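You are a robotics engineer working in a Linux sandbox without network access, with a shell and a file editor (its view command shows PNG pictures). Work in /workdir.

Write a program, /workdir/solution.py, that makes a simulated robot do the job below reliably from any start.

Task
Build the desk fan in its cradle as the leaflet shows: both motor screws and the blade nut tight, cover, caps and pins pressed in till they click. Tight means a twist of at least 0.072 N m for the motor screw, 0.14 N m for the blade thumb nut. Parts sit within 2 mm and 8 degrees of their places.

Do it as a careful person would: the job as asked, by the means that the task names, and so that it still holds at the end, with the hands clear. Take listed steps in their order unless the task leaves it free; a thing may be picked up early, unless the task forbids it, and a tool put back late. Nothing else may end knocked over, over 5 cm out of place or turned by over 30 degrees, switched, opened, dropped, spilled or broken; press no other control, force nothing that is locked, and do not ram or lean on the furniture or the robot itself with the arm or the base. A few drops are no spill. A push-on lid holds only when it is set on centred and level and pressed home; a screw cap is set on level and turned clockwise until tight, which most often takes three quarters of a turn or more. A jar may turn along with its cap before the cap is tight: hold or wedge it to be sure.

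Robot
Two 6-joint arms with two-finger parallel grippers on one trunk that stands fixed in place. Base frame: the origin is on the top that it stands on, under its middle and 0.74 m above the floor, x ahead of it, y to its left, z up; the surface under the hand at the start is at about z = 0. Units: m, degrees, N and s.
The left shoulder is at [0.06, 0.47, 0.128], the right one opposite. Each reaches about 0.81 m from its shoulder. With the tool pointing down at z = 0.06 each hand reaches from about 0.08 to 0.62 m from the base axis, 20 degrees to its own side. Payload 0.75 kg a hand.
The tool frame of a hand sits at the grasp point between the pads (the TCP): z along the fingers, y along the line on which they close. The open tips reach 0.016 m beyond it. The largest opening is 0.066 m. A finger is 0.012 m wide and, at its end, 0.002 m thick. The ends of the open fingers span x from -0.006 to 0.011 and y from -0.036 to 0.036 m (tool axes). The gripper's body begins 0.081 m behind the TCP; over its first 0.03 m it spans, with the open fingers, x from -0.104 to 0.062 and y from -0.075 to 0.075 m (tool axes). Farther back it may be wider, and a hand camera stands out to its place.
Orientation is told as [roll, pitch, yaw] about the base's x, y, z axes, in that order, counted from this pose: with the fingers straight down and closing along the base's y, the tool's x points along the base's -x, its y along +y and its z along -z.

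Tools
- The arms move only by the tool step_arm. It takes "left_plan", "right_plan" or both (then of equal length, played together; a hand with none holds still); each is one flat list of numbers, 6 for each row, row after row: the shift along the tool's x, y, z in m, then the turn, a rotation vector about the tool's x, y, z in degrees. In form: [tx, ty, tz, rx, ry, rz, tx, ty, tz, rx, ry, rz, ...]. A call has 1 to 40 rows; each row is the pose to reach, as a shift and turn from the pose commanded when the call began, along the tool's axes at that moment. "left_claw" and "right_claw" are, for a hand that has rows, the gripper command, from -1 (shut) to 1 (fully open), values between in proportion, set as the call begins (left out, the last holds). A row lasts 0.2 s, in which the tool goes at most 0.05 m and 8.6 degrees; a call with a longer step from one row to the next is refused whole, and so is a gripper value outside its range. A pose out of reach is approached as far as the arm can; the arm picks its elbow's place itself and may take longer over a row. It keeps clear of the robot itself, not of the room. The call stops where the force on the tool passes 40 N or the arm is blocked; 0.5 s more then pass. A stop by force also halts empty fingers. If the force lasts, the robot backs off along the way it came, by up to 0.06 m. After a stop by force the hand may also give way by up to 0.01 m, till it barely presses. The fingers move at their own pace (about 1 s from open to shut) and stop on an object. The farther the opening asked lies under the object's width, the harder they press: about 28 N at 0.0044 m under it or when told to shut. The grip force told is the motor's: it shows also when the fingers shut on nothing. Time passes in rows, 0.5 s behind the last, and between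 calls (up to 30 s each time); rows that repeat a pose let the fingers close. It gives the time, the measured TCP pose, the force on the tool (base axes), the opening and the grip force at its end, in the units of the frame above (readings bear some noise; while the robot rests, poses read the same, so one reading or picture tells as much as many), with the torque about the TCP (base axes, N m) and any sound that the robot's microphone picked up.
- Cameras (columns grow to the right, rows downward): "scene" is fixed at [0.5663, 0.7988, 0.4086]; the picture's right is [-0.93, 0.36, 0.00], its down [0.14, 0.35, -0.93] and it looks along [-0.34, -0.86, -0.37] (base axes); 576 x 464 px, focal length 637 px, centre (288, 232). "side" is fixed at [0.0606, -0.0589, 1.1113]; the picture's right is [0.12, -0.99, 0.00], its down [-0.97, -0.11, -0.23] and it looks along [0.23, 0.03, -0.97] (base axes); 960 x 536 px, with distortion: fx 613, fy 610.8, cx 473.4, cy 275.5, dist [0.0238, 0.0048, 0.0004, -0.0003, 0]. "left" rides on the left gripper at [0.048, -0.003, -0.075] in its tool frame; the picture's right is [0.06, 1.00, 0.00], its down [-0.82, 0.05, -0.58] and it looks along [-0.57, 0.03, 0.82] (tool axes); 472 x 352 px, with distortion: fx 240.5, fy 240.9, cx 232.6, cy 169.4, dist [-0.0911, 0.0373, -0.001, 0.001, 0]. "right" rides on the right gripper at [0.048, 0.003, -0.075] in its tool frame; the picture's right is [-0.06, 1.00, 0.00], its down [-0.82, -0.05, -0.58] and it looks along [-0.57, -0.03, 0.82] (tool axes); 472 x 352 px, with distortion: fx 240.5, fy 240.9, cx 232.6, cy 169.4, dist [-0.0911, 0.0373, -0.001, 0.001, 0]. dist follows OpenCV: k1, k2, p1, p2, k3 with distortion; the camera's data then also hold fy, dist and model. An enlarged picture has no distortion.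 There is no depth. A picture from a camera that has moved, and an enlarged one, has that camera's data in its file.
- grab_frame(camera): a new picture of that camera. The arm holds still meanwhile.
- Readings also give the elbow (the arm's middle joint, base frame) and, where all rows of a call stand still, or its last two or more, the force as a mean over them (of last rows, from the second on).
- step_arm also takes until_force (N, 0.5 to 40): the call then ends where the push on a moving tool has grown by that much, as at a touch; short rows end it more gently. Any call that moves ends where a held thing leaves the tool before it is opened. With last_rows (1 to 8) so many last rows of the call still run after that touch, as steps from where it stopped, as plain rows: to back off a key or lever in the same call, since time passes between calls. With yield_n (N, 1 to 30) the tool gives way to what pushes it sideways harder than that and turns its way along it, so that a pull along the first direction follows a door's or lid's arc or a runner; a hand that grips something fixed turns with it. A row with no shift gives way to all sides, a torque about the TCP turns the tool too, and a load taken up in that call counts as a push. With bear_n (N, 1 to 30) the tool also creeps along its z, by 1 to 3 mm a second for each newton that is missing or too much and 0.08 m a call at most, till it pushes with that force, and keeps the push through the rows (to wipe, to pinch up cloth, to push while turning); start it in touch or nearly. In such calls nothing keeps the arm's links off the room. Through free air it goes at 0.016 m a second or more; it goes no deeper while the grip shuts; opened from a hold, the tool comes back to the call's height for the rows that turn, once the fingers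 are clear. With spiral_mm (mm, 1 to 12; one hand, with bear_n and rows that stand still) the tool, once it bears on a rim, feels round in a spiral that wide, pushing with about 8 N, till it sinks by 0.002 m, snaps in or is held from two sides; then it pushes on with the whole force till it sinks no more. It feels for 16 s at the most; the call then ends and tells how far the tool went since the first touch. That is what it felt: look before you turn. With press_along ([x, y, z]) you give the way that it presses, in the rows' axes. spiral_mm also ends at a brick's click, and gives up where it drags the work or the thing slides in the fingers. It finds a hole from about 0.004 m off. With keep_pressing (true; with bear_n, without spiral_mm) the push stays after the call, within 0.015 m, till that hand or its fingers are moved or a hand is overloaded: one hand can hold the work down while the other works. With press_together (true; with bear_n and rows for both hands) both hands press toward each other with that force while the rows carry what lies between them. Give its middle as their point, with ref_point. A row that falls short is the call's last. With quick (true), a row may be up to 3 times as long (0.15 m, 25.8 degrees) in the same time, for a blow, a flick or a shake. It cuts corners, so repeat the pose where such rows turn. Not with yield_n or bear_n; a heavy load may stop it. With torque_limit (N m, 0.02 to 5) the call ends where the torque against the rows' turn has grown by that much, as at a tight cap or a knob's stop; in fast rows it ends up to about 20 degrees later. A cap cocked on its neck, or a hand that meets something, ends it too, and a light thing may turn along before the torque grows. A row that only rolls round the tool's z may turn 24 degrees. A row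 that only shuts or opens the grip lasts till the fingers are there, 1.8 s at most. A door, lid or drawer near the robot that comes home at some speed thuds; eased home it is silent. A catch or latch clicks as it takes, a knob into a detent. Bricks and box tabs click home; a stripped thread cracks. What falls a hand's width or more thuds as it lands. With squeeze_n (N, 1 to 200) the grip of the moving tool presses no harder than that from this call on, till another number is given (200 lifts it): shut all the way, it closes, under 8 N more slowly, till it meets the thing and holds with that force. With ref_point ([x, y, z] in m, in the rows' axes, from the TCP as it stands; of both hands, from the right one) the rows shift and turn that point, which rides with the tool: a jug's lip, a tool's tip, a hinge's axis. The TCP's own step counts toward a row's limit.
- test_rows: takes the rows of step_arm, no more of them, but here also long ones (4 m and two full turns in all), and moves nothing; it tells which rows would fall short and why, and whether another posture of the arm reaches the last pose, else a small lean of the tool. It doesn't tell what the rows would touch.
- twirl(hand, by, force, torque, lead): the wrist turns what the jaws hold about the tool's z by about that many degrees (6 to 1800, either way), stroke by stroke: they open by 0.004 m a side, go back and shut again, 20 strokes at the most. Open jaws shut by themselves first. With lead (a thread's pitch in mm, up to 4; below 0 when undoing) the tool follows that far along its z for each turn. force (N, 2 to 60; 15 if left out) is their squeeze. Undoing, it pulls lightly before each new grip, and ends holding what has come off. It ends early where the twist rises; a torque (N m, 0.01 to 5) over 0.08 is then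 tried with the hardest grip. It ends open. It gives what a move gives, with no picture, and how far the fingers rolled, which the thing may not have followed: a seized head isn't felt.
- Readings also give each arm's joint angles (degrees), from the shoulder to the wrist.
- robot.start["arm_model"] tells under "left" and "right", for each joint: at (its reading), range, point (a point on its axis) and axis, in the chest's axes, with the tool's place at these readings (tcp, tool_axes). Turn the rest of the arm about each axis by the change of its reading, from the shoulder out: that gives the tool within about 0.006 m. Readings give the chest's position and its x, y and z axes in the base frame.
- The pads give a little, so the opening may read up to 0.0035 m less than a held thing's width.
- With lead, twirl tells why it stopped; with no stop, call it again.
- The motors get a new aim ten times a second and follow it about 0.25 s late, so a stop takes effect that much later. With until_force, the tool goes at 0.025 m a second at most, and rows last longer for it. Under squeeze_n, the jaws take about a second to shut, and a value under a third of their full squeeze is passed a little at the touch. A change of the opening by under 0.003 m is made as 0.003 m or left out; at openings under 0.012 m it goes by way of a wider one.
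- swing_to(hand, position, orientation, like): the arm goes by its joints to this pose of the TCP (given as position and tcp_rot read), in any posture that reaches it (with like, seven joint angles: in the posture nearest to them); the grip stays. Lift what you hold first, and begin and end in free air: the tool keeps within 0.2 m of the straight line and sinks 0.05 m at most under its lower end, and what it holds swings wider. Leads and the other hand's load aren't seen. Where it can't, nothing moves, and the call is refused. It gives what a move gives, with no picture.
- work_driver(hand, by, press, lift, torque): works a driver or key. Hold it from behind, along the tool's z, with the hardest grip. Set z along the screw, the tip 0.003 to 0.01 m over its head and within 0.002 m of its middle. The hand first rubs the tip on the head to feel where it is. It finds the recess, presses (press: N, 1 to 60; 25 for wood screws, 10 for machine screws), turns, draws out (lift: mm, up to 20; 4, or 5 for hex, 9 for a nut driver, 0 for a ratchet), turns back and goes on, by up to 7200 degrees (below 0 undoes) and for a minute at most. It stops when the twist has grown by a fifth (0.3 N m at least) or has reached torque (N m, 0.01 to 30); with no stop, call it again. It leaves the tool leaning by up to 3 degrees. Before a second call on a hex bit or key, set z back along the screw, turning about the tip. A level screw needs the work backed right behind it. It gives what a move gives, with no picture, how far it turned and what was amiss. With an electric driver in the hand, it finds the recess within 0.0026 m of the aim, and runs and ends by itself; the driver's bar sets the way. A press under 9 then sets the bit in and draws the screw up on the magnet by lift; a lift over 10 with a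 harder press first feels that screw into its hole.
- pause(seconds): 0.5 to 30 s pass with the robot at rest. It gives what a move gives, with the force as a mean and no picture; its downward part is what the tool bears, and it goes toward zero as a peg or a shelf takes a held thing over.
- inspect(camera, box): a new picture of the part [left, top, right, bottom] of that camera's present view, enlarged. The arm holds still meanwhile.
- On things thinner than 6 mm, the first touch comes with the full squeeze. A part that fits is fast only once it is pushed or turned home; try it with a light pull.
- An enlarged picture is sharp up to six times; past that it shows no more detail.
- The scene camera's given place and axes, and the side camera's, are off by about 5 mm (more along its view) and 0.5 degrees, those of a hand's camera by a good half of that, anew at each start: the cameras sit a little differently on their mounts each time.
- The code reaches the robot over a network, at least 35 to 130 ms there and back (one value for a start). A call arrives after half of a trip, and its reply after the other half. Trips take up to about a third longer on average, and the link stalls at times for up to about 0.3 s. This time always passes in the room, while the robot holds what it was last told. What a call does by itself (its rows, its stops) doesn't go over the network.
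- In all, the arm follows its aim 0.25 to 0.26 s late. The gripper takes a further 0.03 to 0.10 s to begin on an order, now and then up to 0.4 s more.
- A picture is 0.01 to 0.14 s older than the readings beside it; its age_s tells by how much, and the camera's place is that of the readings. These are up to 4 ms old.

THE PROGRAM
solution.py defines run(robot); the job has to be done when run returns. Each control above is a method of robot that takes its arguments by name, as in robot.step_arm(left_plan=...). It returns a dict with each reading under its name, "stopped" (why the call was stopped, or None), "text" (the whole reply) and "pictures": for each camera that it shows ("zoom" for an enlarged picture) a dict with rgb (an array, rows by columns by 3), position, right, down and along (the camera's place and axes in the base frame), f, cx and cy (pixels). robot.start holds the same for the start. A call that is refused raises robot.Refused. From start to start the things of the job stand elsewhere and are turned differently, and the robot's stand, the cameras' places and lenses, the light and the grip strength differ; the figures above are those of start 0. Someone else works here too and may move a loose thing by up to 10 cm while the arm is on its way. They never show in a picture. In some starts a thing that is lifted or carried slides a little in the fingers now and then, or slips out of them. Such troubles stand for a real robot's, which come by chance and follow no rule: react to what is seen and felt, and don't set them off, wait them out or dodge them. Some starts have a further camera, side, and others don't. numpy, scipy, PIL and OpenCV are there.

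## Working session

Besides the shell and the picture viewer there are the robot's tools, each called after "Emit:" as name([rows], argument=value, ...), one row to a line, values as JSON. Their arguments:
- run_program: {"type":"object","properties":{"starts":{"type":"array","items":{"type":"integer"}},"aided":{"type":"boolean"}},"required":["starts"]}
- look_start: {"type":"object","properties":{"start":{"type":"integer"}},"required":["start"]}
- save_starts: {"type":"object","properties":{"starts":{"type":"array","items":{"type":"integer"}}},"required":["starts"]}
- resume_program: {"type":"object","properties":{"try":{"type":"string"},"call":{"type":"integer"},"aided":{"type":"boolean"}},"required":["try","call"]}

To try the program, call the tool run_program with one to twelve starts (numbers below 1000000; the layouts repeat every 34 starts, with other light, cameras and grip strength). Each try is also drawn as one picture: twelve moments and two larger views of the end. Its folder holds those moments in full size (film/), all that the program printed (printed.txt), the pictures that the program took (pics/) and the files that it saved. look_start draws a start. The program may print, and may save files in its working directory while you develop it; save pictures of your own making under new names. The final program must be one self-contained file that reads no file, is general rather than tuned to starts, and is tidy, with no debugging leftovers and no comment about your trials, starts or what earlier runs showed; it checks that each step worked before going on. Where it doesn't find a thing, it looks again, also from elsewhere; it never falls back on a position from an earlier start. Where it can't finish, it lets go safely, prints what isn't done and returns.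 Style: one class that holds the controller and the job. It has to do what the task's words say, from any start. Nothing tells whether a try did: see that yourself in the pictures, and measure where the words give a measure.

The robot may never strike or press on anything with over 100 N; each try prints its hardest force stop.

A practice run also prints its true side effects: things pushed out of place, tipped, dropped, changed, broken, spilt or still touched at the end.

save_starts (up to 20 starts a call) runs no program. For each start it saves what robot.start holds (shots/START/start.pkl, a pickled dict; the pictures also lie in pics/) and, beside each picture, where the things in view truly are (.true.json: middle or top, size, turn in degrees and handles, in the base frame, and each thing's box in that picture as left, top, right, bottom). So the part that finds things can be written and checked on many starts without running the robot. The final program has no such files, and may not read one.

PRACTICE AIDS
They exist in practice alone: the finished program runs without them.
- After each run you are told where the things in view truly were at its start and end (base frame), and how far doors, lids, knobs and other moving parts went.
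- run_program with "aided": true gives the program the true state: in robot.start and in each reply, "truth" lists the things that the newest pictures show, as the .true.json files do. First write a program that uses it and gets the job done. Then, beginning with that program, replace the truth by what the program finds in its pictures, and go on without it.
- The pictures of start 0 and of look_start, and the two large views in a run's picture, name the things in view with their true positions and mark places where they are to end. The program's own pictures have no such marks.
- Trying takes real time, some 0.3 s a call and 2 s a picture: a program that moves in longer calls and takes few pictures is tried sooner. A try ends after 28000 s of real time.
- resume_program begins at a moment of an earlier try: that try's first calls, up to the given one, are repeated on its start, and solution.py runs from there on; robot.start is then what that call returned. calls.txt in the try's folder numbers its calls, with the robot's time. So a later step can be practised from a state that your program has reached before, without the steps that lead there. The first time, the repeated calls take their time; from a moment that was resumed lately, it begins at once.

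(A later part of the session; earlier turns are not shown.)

```bash
cd /workdir; ls; wc -l src/*.py; cat dev/run.py
```

```text
ck
data
dev
exp
pics
runs
shots
solution.py
src
start0
v
   142 src/00_head.py
    70 src/10_models.py
   144 src/12_parts.py
    50 src/15_tables.py
   297 src/20_robot.py
   179 src/30_vision.py
   108 src/40_look.py
    66 src/42_survey.py
   115 src/44_detect.py
   199 src/50_things.py
   116 src/54_plan.py
   176 src/55_handle.py
   233 src/60_job.py
  1895 total
"""development runner: builds the program from src/, logs, checkpoints"""
import sys,os,glob,pickle,traceback,time
sys.path.insert(0,'/workdir/dev')
SRC=''.join(open(f).read() for f in sorted(glob.glob('/workdir/src/*.py')))
open('fan_built.py','w').write(SRC) if os.getcwd().startswith('/workdir/runs') else None
import linecache; linecache.cache['fan']=(len(SRC),None,SRC.splitlines(True),'fan')
exec(compile(SRC,'fan','exec'),globals())
np.set_printoptions(precision=2,suppress=True,linewidth=160)
RUN=os.path.basename(os.getcwd()); START=int(RUN.split('start')[-1].split('_')[0]) if 'start' in RUN else None
LOG=open('log.txt','w',buffering=1) if START is not None else sys.stdout
T0=time.time()
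class Spy:
    def __init__(s,robot): s.r=robot; s.n=0; s.start=robot.start; s.Refused=robot.Refused; s.clock=robot.start.get('clock',0); s.truth=robot.start.get('truth')
    def __getattr__(s,k):
        f=getattr(s.r,k)
        def g(**a):
            out=f(**a); s.n+=1; s.clock=out.get('clock',s.clock)
            if out.get('truth') is not None: s.truth=out['truth']
            if out.get('stopped'): log('STOPPED',k,out['stopped'])
            for l in out.get('text','').split('\n'):
                if 'sound' in l or 'heard' in l or 'short' in l: log('TEXT',l)
            return out
        return g
SPY=None
def log(*a): print(f'[{SPY.n if SPY else 0} {SPY.clock if SPY else 0:.0f}s {time.time()-T0:.0f}r]',*a,file=LOG)
def checkpoint(b,name):
    b.note(b.robot.pause(seconds=.5))
    d={k:v for k,v in b.__dict__.items() if k!='robot'}
    pickle.dump((SPY.n,d),open(f'/workdir/ck/{START}_{name}.pkl','wb')); log('CHECKPOINT',name,SPY.n); print('ck',name,RUN,SPY.n)
def begin(robot,name=None):
    global SPY
    SPY=Spy(robot)
    if name is None: return FanBuilder(SPY)
    b=FanBuilder.__new__(FanBuilder); SPY.n,d=pickle.load(open(f'/workdir/ck/{START}_{name}.pkl','rb')); b.__dict__.update(d); b.robot=SPY; b.note(robot.start); return b
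def guarded(fn):
    def run(robot):
        try: fn(robot)
        except Exception:
            t=traceback.format_exc(); log(t); print('\n'.join(l for l in t.split('\n') if not set(l)<=set(' ^~'))[-700:])
    return run
# ---- parts survive pickling by name; pictures and fits are recorded
PARTS={v.name:v for v in list(globals().values()) if isinstance(v,SimpleNamespace) and hasattr(v,'closings')}
MODELS={**{n:p.model for n,p in PARTS.items()},'cradle':CRADLE}
class Pk(pickle.Pickler):
    def persistent_id(s,o):
        if isinstance(o,SimpleNamespace):
            if hasattr(o,'closings'): return ('p',o.name)
            if hasattr(o,'relief'): return ('m',next(n for n,m in MODELS.items() if m is o))
class Un(pickle.Unpickler):
    def persistent_load(s,k): return PARTS.get(k[1]) if k[0]=='p' else MODELS.get(k[1])
def dump(o,f):
    with open(f,'wb') as h: Pk(h).dump(o)
def load(f): return Un(open(f,'rb')).load()
def checkpoint(b,name):
    b.note(b.robot.pause(seconds=.5))
    dump((SPY.n,{k:v for k,v in b.__dict__.items() if k!='robot'}),f'/workdir/ck/{START}_{name}.pkl'); log('CHECKPOINT',name,SPY.n); print('ck',name,RUN,SPY.n)
def begin(robot,name=None):
    global SPY
    SPY=Spy(robot); record()
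    if name is None: return FanBuilder(SPY)
    b=FanBuilder.__new__(FanBuilder); SPY.n,d=load(f'/workdir/ck/{START}_{name}.pkl'); b.heard=[]; b.__dict__.update(d); b.robot=SPY; b.note(robot.start); b.note_stands(); return b
def P6(X): return step_of(X)/UNITS
def mname(m): return next((n for n,x in MODELS.items() if x is m),'?')
RECENT=[]
def flush(keep=0):
    while len(RECENT)>keep:
        p=RECENT.pop(0); q=SimpleNamespace(**p.__dict__); q.image=cv2.imencode('.jpg',np.clip(p.image+.5,0,255).astype(np.uint8),[1,97,cv2.IMWRITE_JPEG_SAMPLING_FACTOR,cv2.IMWRITE_JPEG_SAMPLING_FACTOR_444])[1]; q.slopes=None
        dump(q,f'p/{p.n:04d}.pkl')
def record():
    os.makedirs('p',exist_ok=True); snap,fit=FanBuilder.snap,FanBuilder.fit
    def snap2(s,*a,**k):
        p=snap(s,*a,**k); p.n=SPY.n; p.fits={}; RECENT.append(p); flush(30); return p
    def fit2(s,model,pictures,guess,slack,reach,screens=(),prior=None,**k):
        r=fit(s,model,pictures,guess,slack,reach,screens,prior,**k); n=mname(model)
        for p in pictures:
            if hasattr(p,'fits') and (n not in p.fits or r.count>p.fits[n][0].count): p.fits[n]=(r,list(screens),guess if prior is None else prior)
        return r
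    FanBuilder.snap,FanBuilder.fit=snap2,fit2
def trace(name,show):
    f=getattr(FanBuilder,name)
    def g(s,*a,**k):
        r=f(s,*a,**k); log(name,*show(s,r,*a,**k)); return r
    setattr(FanBuilder,name,g)
def lastfit(part):
    r=RECENT[-1].fits.get(part.name); return (f'share {r[0].share:.2f} n {r[0].count:.0f} moved',P6(inverse(r[2])@r[0].pose)) if r else ('nofit',)
def guarded(fn):
    def run(robot):
        try: fn(robot)
        except Exception:
            t=traceback.format_exc(); log(t); print('\n'.join(l for l in t.split('\n') if not set(l)<=set(' ^~'))[-700:])
        flush()
    return run
def things_from_truth(b):
    from truths import truth
    K=dict(housing=HOUSING,eared=MOTOR,screw=SCREW,rotor=ROTOR,nut=NUT,pack=BATTERY,board=BOARD,cover=COVER,wheel=WHEEL,guard=GUARD,pin=PIN,hub=HUB); b.things=b.things[:1]
    for t in truth(START)[0]:
        P=next((p for k,p in K.items() if k in t['name'] and 'driver' not in t['name']),None)
        if P is PIN: b.add_thing(P,lying(*t['w'][:2],t['yaw'],t['w'][2])@turn(y=80)@shift(z=-.016))
        elif P: b.add_thing(P,lying(*t['w'][:2],t['yaw']+180*(P is ROTOR),.021*(P is SCREW)))
def traces():
    trace('locate',lambda s,r,arm,t,*a,**k:(t.name,r,*lastfit(t.part)))
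    trace('check_load',lambda s,r,arm,*a,**k:(arm.load.part.name,'w',arm.width,*lastfit(arm.load.part)))
    trace('settle',lambda s,r,*a,**k:(f'{r:.2f}',))
    trace('examine',lambda s,r,m,*a,**k:(m/MM,'->',None) if r is None else (m/MM,'->',apply(r,PIN.model.middle)/MM,f'tilt {tilt(r):.0f}',*lastfit(PIN)[:1]))
    trace('insert',lambda s,r,*a,**k:(r,))
    trace('plan',lambda s,r,t,*a,**k:(t.name,f'{r[0]:.1f}',r[1] and (r[1].name,round(180-tilt(t.pose@r[2])),round(180-tilt(r[3]@r[2])))))
def tr(k): return [(t['centre'],t['yaw'],t['tilt']) for t in SPY.truth or () if k in t['name']]
def claw_trace():
    f=FanBuilder.set_claw
    def g(s,arm,width,**k):
        a=s.tool(arm); f(s,arm,width,**k); log('claw',arm.name,f'{width/MM:.1f} -> {arm.width/MM:.1f} F',s.reply[arm.name+'_finger_force'],'ends',apply(a,FINGER_ENDS)/MM,'then',P6(inverse(a)@s.tool(arm))[:3])
    FanBuilder.set_claw=g
def T(k):
    """truth in the cradle frame (mm), as last seen"""
    from truths import truth
    off=truth(START)[1]
    return [(t['name'],np.round((np.array(t['centre'])-off)/MM,1).tolist(),t['yaw'],t['tilt']) for t in SPY.truth or () if k in t['name']]
def peek(b,arm,thing,*keys):
    b.picture(arm,[thing.pose[:3,3]],45); log('PEEK',thing.name,P6(thing.pose),*[T(k) for k in keys])
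```

```bash
cd /workdir; cat src/00_head.py src/10_models.py src/12_parts.py src/15_tables.py
```

```text
"""Builds the desk fan in its cradle, in the order of the leaflet.

The arms' readings are too rough for the fits, so every grasp and every
insertion is steered by the hand cameras: edge models of the parts are fitted
to enlarged pictures, which gives the pose of the target and of the held part
relative to the fingers.

Poses are 4 x 4 matrices in metres. Part drawings are in millimetres.
"""
import contextlib
import itertools
from types import SimpleNamespace

import cv2
import numpy as np
from scipy.spatial.transform import Rotation

MM, DEG = 1e-3, np.pi / 180
UNITS = np.array([MM, MM, MM, DEG, DEG, DEG])
DOWN = np.diag([-1.0, 1.0, -1.0, 1.0])


# ---------------------------------------------------------------- geometry

def shift(x=0.0, y=0.0, z=0.0):
    pose = np.eye(4)
    pose[:3, 3] = x, y, z
    return pose


def turn(x=0.0, y=0.0, z=0.0):
    """The turn by a rotation vector in degrees."""
    return motion(np.radians([0, 0, 0, x, y, z]))


def motion(step):
    """The pose of a shift (m) and a rotation vector (rad)."""
    pose = shift(*step[:3])
    pose[:3, :3] = cv2.Rodrigues(np.array(step[3:], float))[0]
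    return pose


def step_of(pose):
    return np.r_[pose[:3, 3], Rotation.from_matrix(pose[:3, :3]).as_rotvec()]


def inverse(pose):
    back = np.eye(4)
    back[:3, :3] = pose[:3, :3].T
    back[:3, 3] = -pose[:3, :3].T @ pose[:3, 3]
    return back


def apply(pose, points):
    return np.asarray(points) @ pose[:3, :3].T + pose[:3, 3]


def norm(vectors):
    return np.linalg.norm(vectors, axis=-1)


def unit(vectors):
    return vectors / np.maximum(norm(vectors), 1e-12)[..., None]


def heading(pose):
    return np.degrees(np.arctan2(pose[1, 0], pose[0, 0]))


def tilt(pose):
    return np.degrees(np.arccos(np.clip(pose[2, 2], -1, 1)))


def lying(x, y, yaw=0.0, z=0.0):
    return shift(x, y, z) @ turn(z=yaw)


def lie(height, lean):
    """The pose of a pin with its middle that high (mm) and its axis tilted that far."""
    return shift(z=height * MM) @ turn(y=lean) @ shift(z=-16 * MM)


def belly_down(pose):
    """The pose spun about its z till its x points as far up as it can."""
    return pose @ turn(z=np.degrees(np.arctan2(pose[2, 1], pose[2, 0])))


def raised(pose, height):
    return shift(z=height) @ pose


def blend(start, end, share):
    return start @ motion(step_of(inverse(start) @ end) * share)


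def hinge(axis, angles):
    poses = np.tile(np.eye(4), np.shape(angles) + (1, 1))
    a, b = (axis + 1) % 3, (axis + 2) % 3
    poses[..., a, a] = poses[..., b, b] = np.cos(angles)
    poses[..., b, a], poses[..., a, b] = np.sin(angles), -np.sin(angles)
    return poses


# -------------------------------------------------------------------- arms
# Joint angles are in radians and count the same way round for both arms.

AXES, CRANK = (2, 1, 1, 0, 1, 0), 0.05955
LINKS = (shift(), shift(), shift(CRANK, 0, 0.3) @ turn(y=-90), shift(0.3), shift(), shift())
FLANGE = shift(0.1997) @ turn(y=90)
LOWEST = np.radians([-150, -60, 20, -150, 14, -166])
HIGHEST = np.radians([150, 66, 165, 150, 120, 166])


def chain(base, angles):
    """The frames of the six joints and of the tool, for one or many postures."""
    frames, frame = [], base
    for link, axis, angle in zip(LINKS, AXES, np.moveaxis(np.asarray(angles), -1, 0)):
        frame = frame @ link @ hinge(axis, angle)
        frames.append(frame)
    return np.stack(frames + [frame @ FLANGE], -3)


def jacobian(frames, point):
    axes = frames[np.arange(6), :3, AXES]
    return np.r_[np.cross(axes, point - frames[:6, :3, 3]).T, axes.T]


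def posture(base, pose):
    """The joint angles that reach the tool pose, or None."""
    wrist = inverse(base) @ pose @ inverse(FLANGE)
    (x, y, z), upper = wrist[:3, 3], np.hypot(CRANK, 0.3)
    cosine = (x * x + y * y + z * z - upper ** 2 - 0.09) / (0.6 * upper)
    if abs(cosine) > 1:
        return None
    bend, crank, waist = np.arccos(cosine), np.arctan2(CRANK, 0.3), np.arctan2(y, x)
    lift = np.arctan2(np.hypot(x, y), z) - np.arctan2(0.3 * np.sin(bend), upper + 0.3 * cosine)
    rest = hinge(1, np.pi / 2 - lift - bend) @ hinge(2, -waist) @ wrist
    angles = np.array([waist, lift - crank, bend + crank, np.arctan2(rest[1, 0], -rest[2, 0]),
                       np.arccos(np.clip(rest[0, 0], -1, 1)), np.arctan2(rest[0, 1], rest[0, 2])])
    return angles if (angles > LOWEST).all() and (angles < HIGHEST).all() else None


# ------------------------------------------------------------ part drawings
# A tint is the mix of red, green and blue in which a face stands out from
# what lies beyond its edge.

LIGHT, DARK = (0.3, 0.4, 0.3), (-0.3, -0.4, -0.3)
GREEN, ORANGE, TEAL = (-1, 1, 0), (0.7, -0.35, -0.35), (-1, 0.5, 0.5)
BRASS, ROSY, BLUE = (0.7, 0.3, -1), (1, 0, 0), (-0.7, -0.3, 1)
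ANY = (0, 0, 0)


def disc(r, x=0.0, y=0.0):
    a = np.linspace(0, 2 * np.pi, 72, endpoint=False)
    return np.c_[x + r * np.cos(a), y + r * np.sin(a)]


def oblong(x0, x1, y0, y1, r=0.0):
    x0, x1, y0, y1 = min(x0, x1), max(x0, x1), min(y0, y1), max(y0, y1)
    arcs = np.split(disc(r), 4)
    corners = [(x1 - r, y1 - r), (x0 + r, y1 - r), (x0 + r, y0 + r), (x1 - r, y0 + r)]
    return np.vstack([np.vstack([arcs[i], arcs[(i + 1) % 4][:1]]) + c for i, c in enumerate(corners)])


def drawing(step, faces=(), tubes=(), lines=(), floor=0.0):
    """An edge model with a relief map that tells what the part hides.

    faces: (height, tint, outline, holes...), seen from above; no tint, no edges.
    tubes: (start, end, start radius, end radius, tint), seen by their outlines.
    lines: (tint, points...), with the face on their left.
    floor: the height under which the faces hide nothing.
    """
    lines = list(lines)
    for z, tint, outline, *holes in faces:
        if tint is not None:
            lines += [rim(tint, z, loop) for loop in [outline] + [hole[::-1] for hole in holes]]
    points, tangents, tints = [np.zeros((0, 3))], [np.zeros((0, 3))], []
    for tint, *path in lines:
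        path = np.array(path, float)
        run = np.r_[0, np.cumsum(norm(np.diff(path, axis=0)))]
        count = max(int(round(run[-1] / step)), 2)
        at = (np.arange(count) + 0.5) * run[-1] / count
        piece = np.searchsorted(run, at) - 1
        along = unit(path[piece + 1] - path[piece])
        points.append(path[piece] + along * (at - run[piece])[:, None])
        tangents.append(along)
        tints += [tint] * count
    relief = np.full((800, 800), -np.inf, np.float32)
    for z, _, *loops in sorted(faces, key=lambda face: face[0]):
        mask = np.zeros(relief.shape, np.uint8)
        cv2.fillPoly(mask, [np.round((loop * 2 + 400) * 16).astype(np.int32) for loop in loops], 1, shift=4)
        relief[cv2.erode(mask, np.ones((3, 3), np.uint8)) > 0] = z * MM
    tubes = [(np.array(a) * MM, np.array(b) * MM, ra * MM, rb * MM, tint) for a, b, ra, rb, tint in tubes]
    points = np.vstack(points) * MM
    return SimpleNamespace(points=points, tangents=np.vstack(tangents), tints=np.array(tints, float).reshape(-1, 3),
                           tubes=tubes, relief=relief, step=step * MM, floor=floor * MM,
                           top=max(float(relief.max()), 0.0), doubt=0.3 * MM / np.ptp(points, axis=0).max(),
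                           middle=np.array([0, 0, (points[:, 2].min() + points[:, 2].max()) / 2]))


def post(r, z0, z1, tint, x=0.0, y=0.0):
    return (x, y, z0), (x, y, z1), r, r, tint


def rim(tint, z, loop):
    return (tint, *np.c_[np.vstack([loop, loop[:1]]), np.full(len(loop) + 1, z)])


def round_about(points, count):
    """Copies of the points, turned evenly about z."""
    points = np.array(points, float)
    return [points @ turn(z=360 * i / count)[:points.shape[1], :points.shape[1]].T for i in range(count)]


CORNERS = list(itertools.product((1, -1), repeat=2))


def cradle_drawing():
    faces, tubes, lines = [(8, LIGHT, oblong(-79.5, 79.5, -111.5, 111.5)), (5.8, LIGHT, oblong(116.9, 149.2, -118, 118))], [], []
    for a, b in CORNERS:
        bracket = np.array([(77.65, 68.4), (77.65, 106.8), (40.4, 106.8), (40.4, 99.95), (70.8, 99.95), (70.8, 68.4)]) * (a, b)
        faces += [(8, DARK, bracket[::a * b]), (17, None, bracket)]
        lines.append((DARK, *np.c_[bracket[:3], [24.2] * 3][::a * b]))
    for y in range(-100, 101, 40):
        faces += [(30, None, disc(6.8, 133.05, y)), (5.8, DARK, disc(6.8, 133.05, y))]
        tubes.append(post(6.8, 5.8, 30, DARK, 133.05, y))
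    return drawing(2.5, faces, tubes, lines)


def housing_drawing():
    shell = oblong(-70, 70, -99, 99, 6)
    faces = [(46, LIGHT, shell, oblong(-66.8, 66.8, -37.8, 95.7, 1), oblong(-66.8, 66.8, -95.7, -41, 1)),
             (0.9, GREEN, shell), (39, None, oblong(-69, 69, -98, -39)),
             (38.2, LIGHT, disc(66.6, 0, 29), disc(64.15, 0, 29)), (15.1, LIGHT, disc(17.3, 0, 29), disc(15, 0, 29))]
    faces += [(46, LIGHT, disc(7.5, 58 * a, 29 + 58 * b), disc(3.5, 58 * a, 29 + 58 * b)) for a, b in CORNERS]
    faces += [(22.2, LIGHT, disc(6.1, x, 29), disc(2.8, x, 29)) for x in (26, -26)]
    return drawing(1.5, faces)


def motor_drawing():
    ear = disc(7.2, 26)[np.r_[-22:23]]
    faces = [(24.3, ANY, disc(13.2)), (24.3, None, disc(14)), (27.1, BRASS, disc(5.9)), (46, None, disc(3)), (0, DARK, disc(14))]
    lines = []
    for s in (1, -1):
        faces.append((21.4, None, s * np.vstack([(10, -9.1), (20, -7.1), ear, (20, 7.1), (10, 9.1)]), disc(3.3, 26 * s)))
        lines += [(LIGHT, *np.c_[s * ear, [21.4] * len(ear)]), rim(LIGHT, 21.4, disc(3.3, 26 * s)[::-1]),
                  (LIGHT, (12 * s, -9.1 * s, 21.4), (20 * s, -7.1 * s, 21.4)),
                  (LIGHT, (20 * s, 7.1 * s, 21.4), (12 * s, 9.1 * s, 21.4))]
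    return drawing(1, faces, [post(3, 29, 44, ANY)], lines)


def screw_drawing():
    return drawing(0.5, (), [post(4.5, 12.9, 16, ANY), post(2.5, 1, 12.9, ANY)],
                   [rim(ANY, 17, disc(3.7)), rim(ANY, 16, disc(4.5)), rim(ANY, 12.9, disc(4.5))])


def rotor_drawing():
    blade = [(27, -17, 1.6), (49.2, -22.2, 1.6), (59.2, -14.7, 1.6), (59.9, 11.9, 10), (51.2, 16.9, 10), (13, 0.6, 10)]
    lines = [(LIGHT, *edge) for edge in round_about(blade, 5) + round_about(np.c_[disc(13)[1:11], [10] * 10], 5)]
    faces = [(6, None, face) for face in round_about([(13, -4), (56, 0), (59.9, 11.9), (51.2, 16.9), (13, 0.6)], 5)]
    return drawing(1.5, faces + [(10, None, disc(13))], (), lines + [rim(LIGHT, 10, disc(3)[::-1])])


def nut_drawing():
    a = np.linspace(0, 2 * np.pi, 120, endpoint=False)
    lobes = (12.4 + 0.58 * np.cos(10 * a))[:, None] * np.c_[np.cos(a), np.sin(a)]
    return drawing(1, [(14, ORANGE, lobes), (2.5, ORANGE, lobes)], [post(12.8, 2.5, 14, ORANGE)])


def battery_drawing():
    return drawing(1.5, [(18, ROSY, oblong(-20.1, 20.1, -8.2, 8.2)), (17.5, None, oblong(-32.5, 32.5, -9.2, 9.2))],
                   [((-30, y, 9), (30, y, 9), 9.2, 9.2, TEAL) for y in (9.2, -9.2)])


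def board_drawing():
    faces = [(1.6, GREEN, oblong(-22, 22, -17, 17), disc(1.9, 16), disc(1.9, -16)), (11, (1, -0.5, 0.5), disc(8.2)), (28, None, disc(2.9))]
    return drawing(1, faces, [post(2.9, 12, 25, BRASS)], [rim(BRASS, 28, disc(1.6))])


def cover_drawing():
    shell = oblong(-70, 70, -28.5, 28.5, 6)
    return drawing(1.5, [(19, LIGHT, shell, disc(4.2, 38, -1.6)), (6, LIGHT, shell)])


def wheel_drawing():
    return drawing(1, [(13, ANY, disc(12.7)), (0, DARK, disc(13.9))], [post(13.9, 0, 12, DARK)])


def guard_drawing():
    shell = oblong(-70, 70, -70, 70, 6)
    return drawing(1.5, [(19, LIGHT, shell, disc(64.1), *[disc(4.4, 58.2 * a, 58.2 * b) for a, b in CORNERS]),
                         (6, LIGHT, shell), (19, None, disc(65)), (28.2, LIGHT, disc(20.1), disc(16.5))])


def pin_drawing():
    tubes = [post(6.45, 23.5, 30.5, ANY), post(2.7, 2.6, 23.5, ANY), ((0, 0, 0), (0, 0, 2.6), 1.4, 2.7, ANY)]
    return drawing(0.8, (), tubes, [rim(ANY, 32, disc(5.4)), rim(ANY, 23.5, disc(6.45)), rim(ANY, 0, disc(1.4))])


def hub_drawing():
    pale = (0, 0.3, 0.7)
    return drawing(1.2, [(9.2, ORANGE, disc(19.1)), (5.8, ORANGE, disc(19.1))], (),
                   [rim(pale, 11, disc(11.4)), rim(pale, 11, disc(10.6)[::-1])])


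def driver_drawing():
    """The electric driver, from the tip of its bit."""
    cross = np.vstack(round_about([(5.2, -1.3), (5.2, 1.3), (1.3, 1.3)], 4))
    pad = [(-21.2, y, z) for y, z in ((12.8, 126.3), (12.8, 189.8), (-12.8, 189.8), (-12.8, 126.3), (12.8, 126.3))]
    tubes = [post(5.5, 120, 214, BLUE, 15.5 * a, 15.5 * b) for a, b in CORNERS]
    tubes += [post(3.3, 26, 60, DARK), post(3, 13, 24, DARK), ((0, 0, 0), (0, 0, 8), 0.8, 2.4, DARK)]
    return drawing(2, [(219, None, oblong(-20.5, 20.5, -20.5, 20.5, 5.5))], tubes, [rim(LIGHT, 220, cross), (BLUE, *pad)], 116)


def part(name, model, blocks, fold, level, hold, width, spare=16, closings=None):
    """A kind of part, with its origin in the middle of its underside.

    blocks: the room it takes, as in BENCH. fold: how often it repeats in a full turn (0: round).
    level: the height of its plainest edges as it lies on the bench.
    hold: where the fingers' ends go; width: how wide it is there; spare: how much wider they open.
    closings: the turns about z of the line on which they close, from y.
    """
    balls = [np.c_[model.points, np.full(len(model.points), MM)][::max(len(model.points) // 70, 1)]]
    balls += [np.linspace((*a, ra), (*b, rb), 4) for a, b, ra, rb, _ in model.tubes]
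    balls = np.vstack(balls)
    return SimpleNamespace(name=name, model=model, blocks=np.array(blocks, float), balls=balls, fold=fold, level=level,
                           radius=(norm(balls[:, :2]) + balls[:, 3]).max(),
                           hold=np.array(hold) * MM, width=width * MM, spare=spare * MM,
                           closings=np.arange(0, 360, 15) if closings is None else closings)


def round_block(r, top):
    return 0, 0, 0, r, r, r, top


CRADLE = cradle_drawing()
LEAFLET = drawing(5, (), (), [(LIGHT, (85, 210, 152), (0, 210, 5), (0, -210, 5), (85, -210, 152))])
ACROSS = (0, 180)
HOUSING = part("housing", housing_drawing(), [(0, 0, 0, 70, 99, 6, 46)], 1, 43, (0, 29, 6.5), 34.6,
               closings=(0, 180, 20, 160, 200, 340, 40, 140, 220, 320))
MOTOR = part("motor", motor_drawing(), [round_block(14, 27), (0, 0, 0, 33.2, 7.2, 7, 21.4), round_block(3, 46)], 2, 23,
             (0, 0, 14.5), 28, closings=(0, 180, 12, 168, 192, 348))
SCREW = part("motor screw", screw_drawing(), [round_block(4.5, 17)], 0, 4, (0, 0, 12.5), 9, 10)
BLADES = [(*apply(turn(z=yaw), (x, y, 0))[:2], yaw, length, width, 4, 10) for yaw in range(0, 360, 72)
          for x, y, length, width in ((49, -2.5, 11, 19.5), (29, -4, 10, 13))]
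ROTOR = part("rotor", rotor_drawing(), [round_block(20, 10), *BLADES], 5, 6, (0, 0, 6.6), 26, 6)
NUT = part("blade nut", nut_drawing(), [round_block(13, 14)], 10, 13, (0, 0, 4), 25.5, closings=np.arange(0, 360, 18))
BATTERY = part("battery", battery_drawing(), [(0, 0, 0, 33, 18.5, 6, 18)], 2, 13, (0, 0, 5.5), 37, closings=ACROSS)
BOARD = part("speed board", board_drawing(), [(0, 0, 0, 22, 17, 0, 3), round_block(8.2, 11), round_block(3, 28)], 2, 3,
             (0, 0, 4.5), 16.4, 12)
COVER = part("battery cover", cover_drawing(), [(0, 0, 0, 70, 28.5, 6, 19)], 1, 19, (0, 0, 9), 57, 9, ACROSS)
WHEEL = part("speed wheel cap", wheel_drawing(), [round_block(14, 13)], 0, 11, (0, 0, 4), 27.6)
GUARD = part("front guard", guard_drawing(), [(0, 0, 0, 70, 70, 6, 19), round_block(20, 28)], 4, 21, (0, 0, 21.5), 40)
PIN = part("push pin", pin_drawing(), [round_block(6.5, 32)], 0, 5, (0, 0, 27), 12.9, 10)
HUB = part("hub cap", hub_drawing(), [round_block(19.1, 11)], 0, 10, (0, 0, 4), 38.2)
DRIVER = part("electric driver", driver_drawing(), [(0, 0, 0, 21, 21, 5, 220)], 1, 220, (0, 0, 157), 42, 24)

# A finger as a wedge of half spaces (x, y from the pad outward, z | limit), a little oversize.
FINGER_WEDGE = np.array([[1, 0, 0.39, 0.0158], [-1, 0, 0.39, 0.0100], [0, -1, -0.09, -0.0002],
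                         [0, 1, 0.42, 0.0100], [0, 1, 0, 0.028], [1, 0, 0, 0.032], [0, 0, 1, 0.0172],
                         [0, 0, -1, 0.09]])
# The robot as balls (frame, x, y, z, radius in mm); a finger's y counts from its pad.
BODY = np.array([(1, 0, 0, z, 55) for z in (110, 180, 250, 300)] + [(2, 0, 0, 0, 55)]
                + [(2, x, 0, 0, 40) for x in range(60, 301, 48)] + [(6, 0, 0, z, 42) for z in (-160, -120)]
                + [(6, x, y, -86, 20) for x in (-8, 8) for y in range(-60, 61, 24)]
                + [(6, 51, 0, -74, 19), (6, 35, 0, -100, 22), (6, -55, 0, -135, 32)]
                + [(6, x, y, z, 22) for x, z in ((-98, -113), (-76, -116), (-92, -138)) for y in (-10, 10)], float)
FINGER = np.array([(x, 1 + 0.28 * back, 15 - back, 1 + 0.19 * back) for back in (0, 3, 7, 12, 19, 28, 40, 55)
                   for x in np.linspace(-1.9 - 0.21 * back, 6.9 + 0.12 * back, 3)])
# How far (degrees) friction lets each joint trail its aim.
PLAY = np.radians([0.1, 0.65, 0.3, 0.13, 0.15, 0.13])
STIFFNESS = np.array([80, 265, 227, 10, 37, 10])
FINGER_ENDS = np.array([3, 0, 16]) * MM
PARKED = np.radians([-50, -18, 112, 0, 80, 0])
# How far (mm, degrees) an arm's stand, its joint zeros and its camera may be off.
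DOUBT = np.r_[np.array([60, 60, 2, 0.5, 0.5, 1.2]) * UNITS, np.radians([0.01, 0.4, 0.4, 3, 2.5, 2.5]),
              np.array([3, 3, 3.5, 0.25, 0.25, 0.25]) * UNITS]

# The bench round the cradle as blocks: x, y, yaw, half length, half width, corner radius, top (mm).
BENCH = {
    "back wall": [(925, 0, 0, 500, 1500, 0, 2000)],
    "side wall": [(0, -1097, 0, 1500, 500, 0, 2000)],
    "leaflet": [(400, 0, 0, 250 - 25 * i, 270, 0, 45 * (i + 1)) for i in range(6)],
    "spares": [(360, 450, 0, 62, 150, 0, 55)],
    "stand": [(37.5, 423.5, 0, 98, 36, 0, 70), (78, 425, 0, 18, 18, 18, 205)],
    "plate": [(0, 0, 0, 79.5, 111.5, 0, 8)],
    "brackets": [(x * a, y * b, 0, dx, dy, 0, 24.2) for a in (1, -1) for b in (1, -1)
                 for x, y, dx, dy in ((74.2, 87.6, 3.5, 19.2), (59, 103.4, 18.6, 3.5))],
    "rack": [(133, 0, 0, 16, 118, 0, 6)] + [(133, y, 0, 7, 7, 7, 38 if y > 50 else 32) for y in range(-100, 101, 40)],
}
# Round its own base the robot refuses to take a hand into this block.
KEEP_OUT = np.array([(0, 0, 0, 100, 81, 49, 85)], float)
# How a pin may lie: the height of its middle (mm) and the tilt of its axis.
PIN_LIES = (5, 80), (13, 80), (8, 97), (16, 180)
PIN_SLACK = 6, 6, 6, 14, 14, 0.01
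RING = np.c_[disc(0.015)[::9], np.zeros(8)]
BENCH_TOP = SimpleNamespace(part=None, pose=shift())
AREA = (-330, 400), (-600, 520)
SPOTS = [(x, y) for i, y in enumerate((0.4, 0.23, 0.07, -0.1, -0.26, -0.4, -0.53))
         for x in (-0.23, -0.07, 0.11, 0.28)[::(-1) ** i]
         if not (x > 0.2 and abs(y) < 0.15 or x < 0 and y > 0.3 or x < -0.2 and y < -0.3)] + [(-0.18, -0.52)]


class Trouble(Exception):
    """A step didn't work out."""
```

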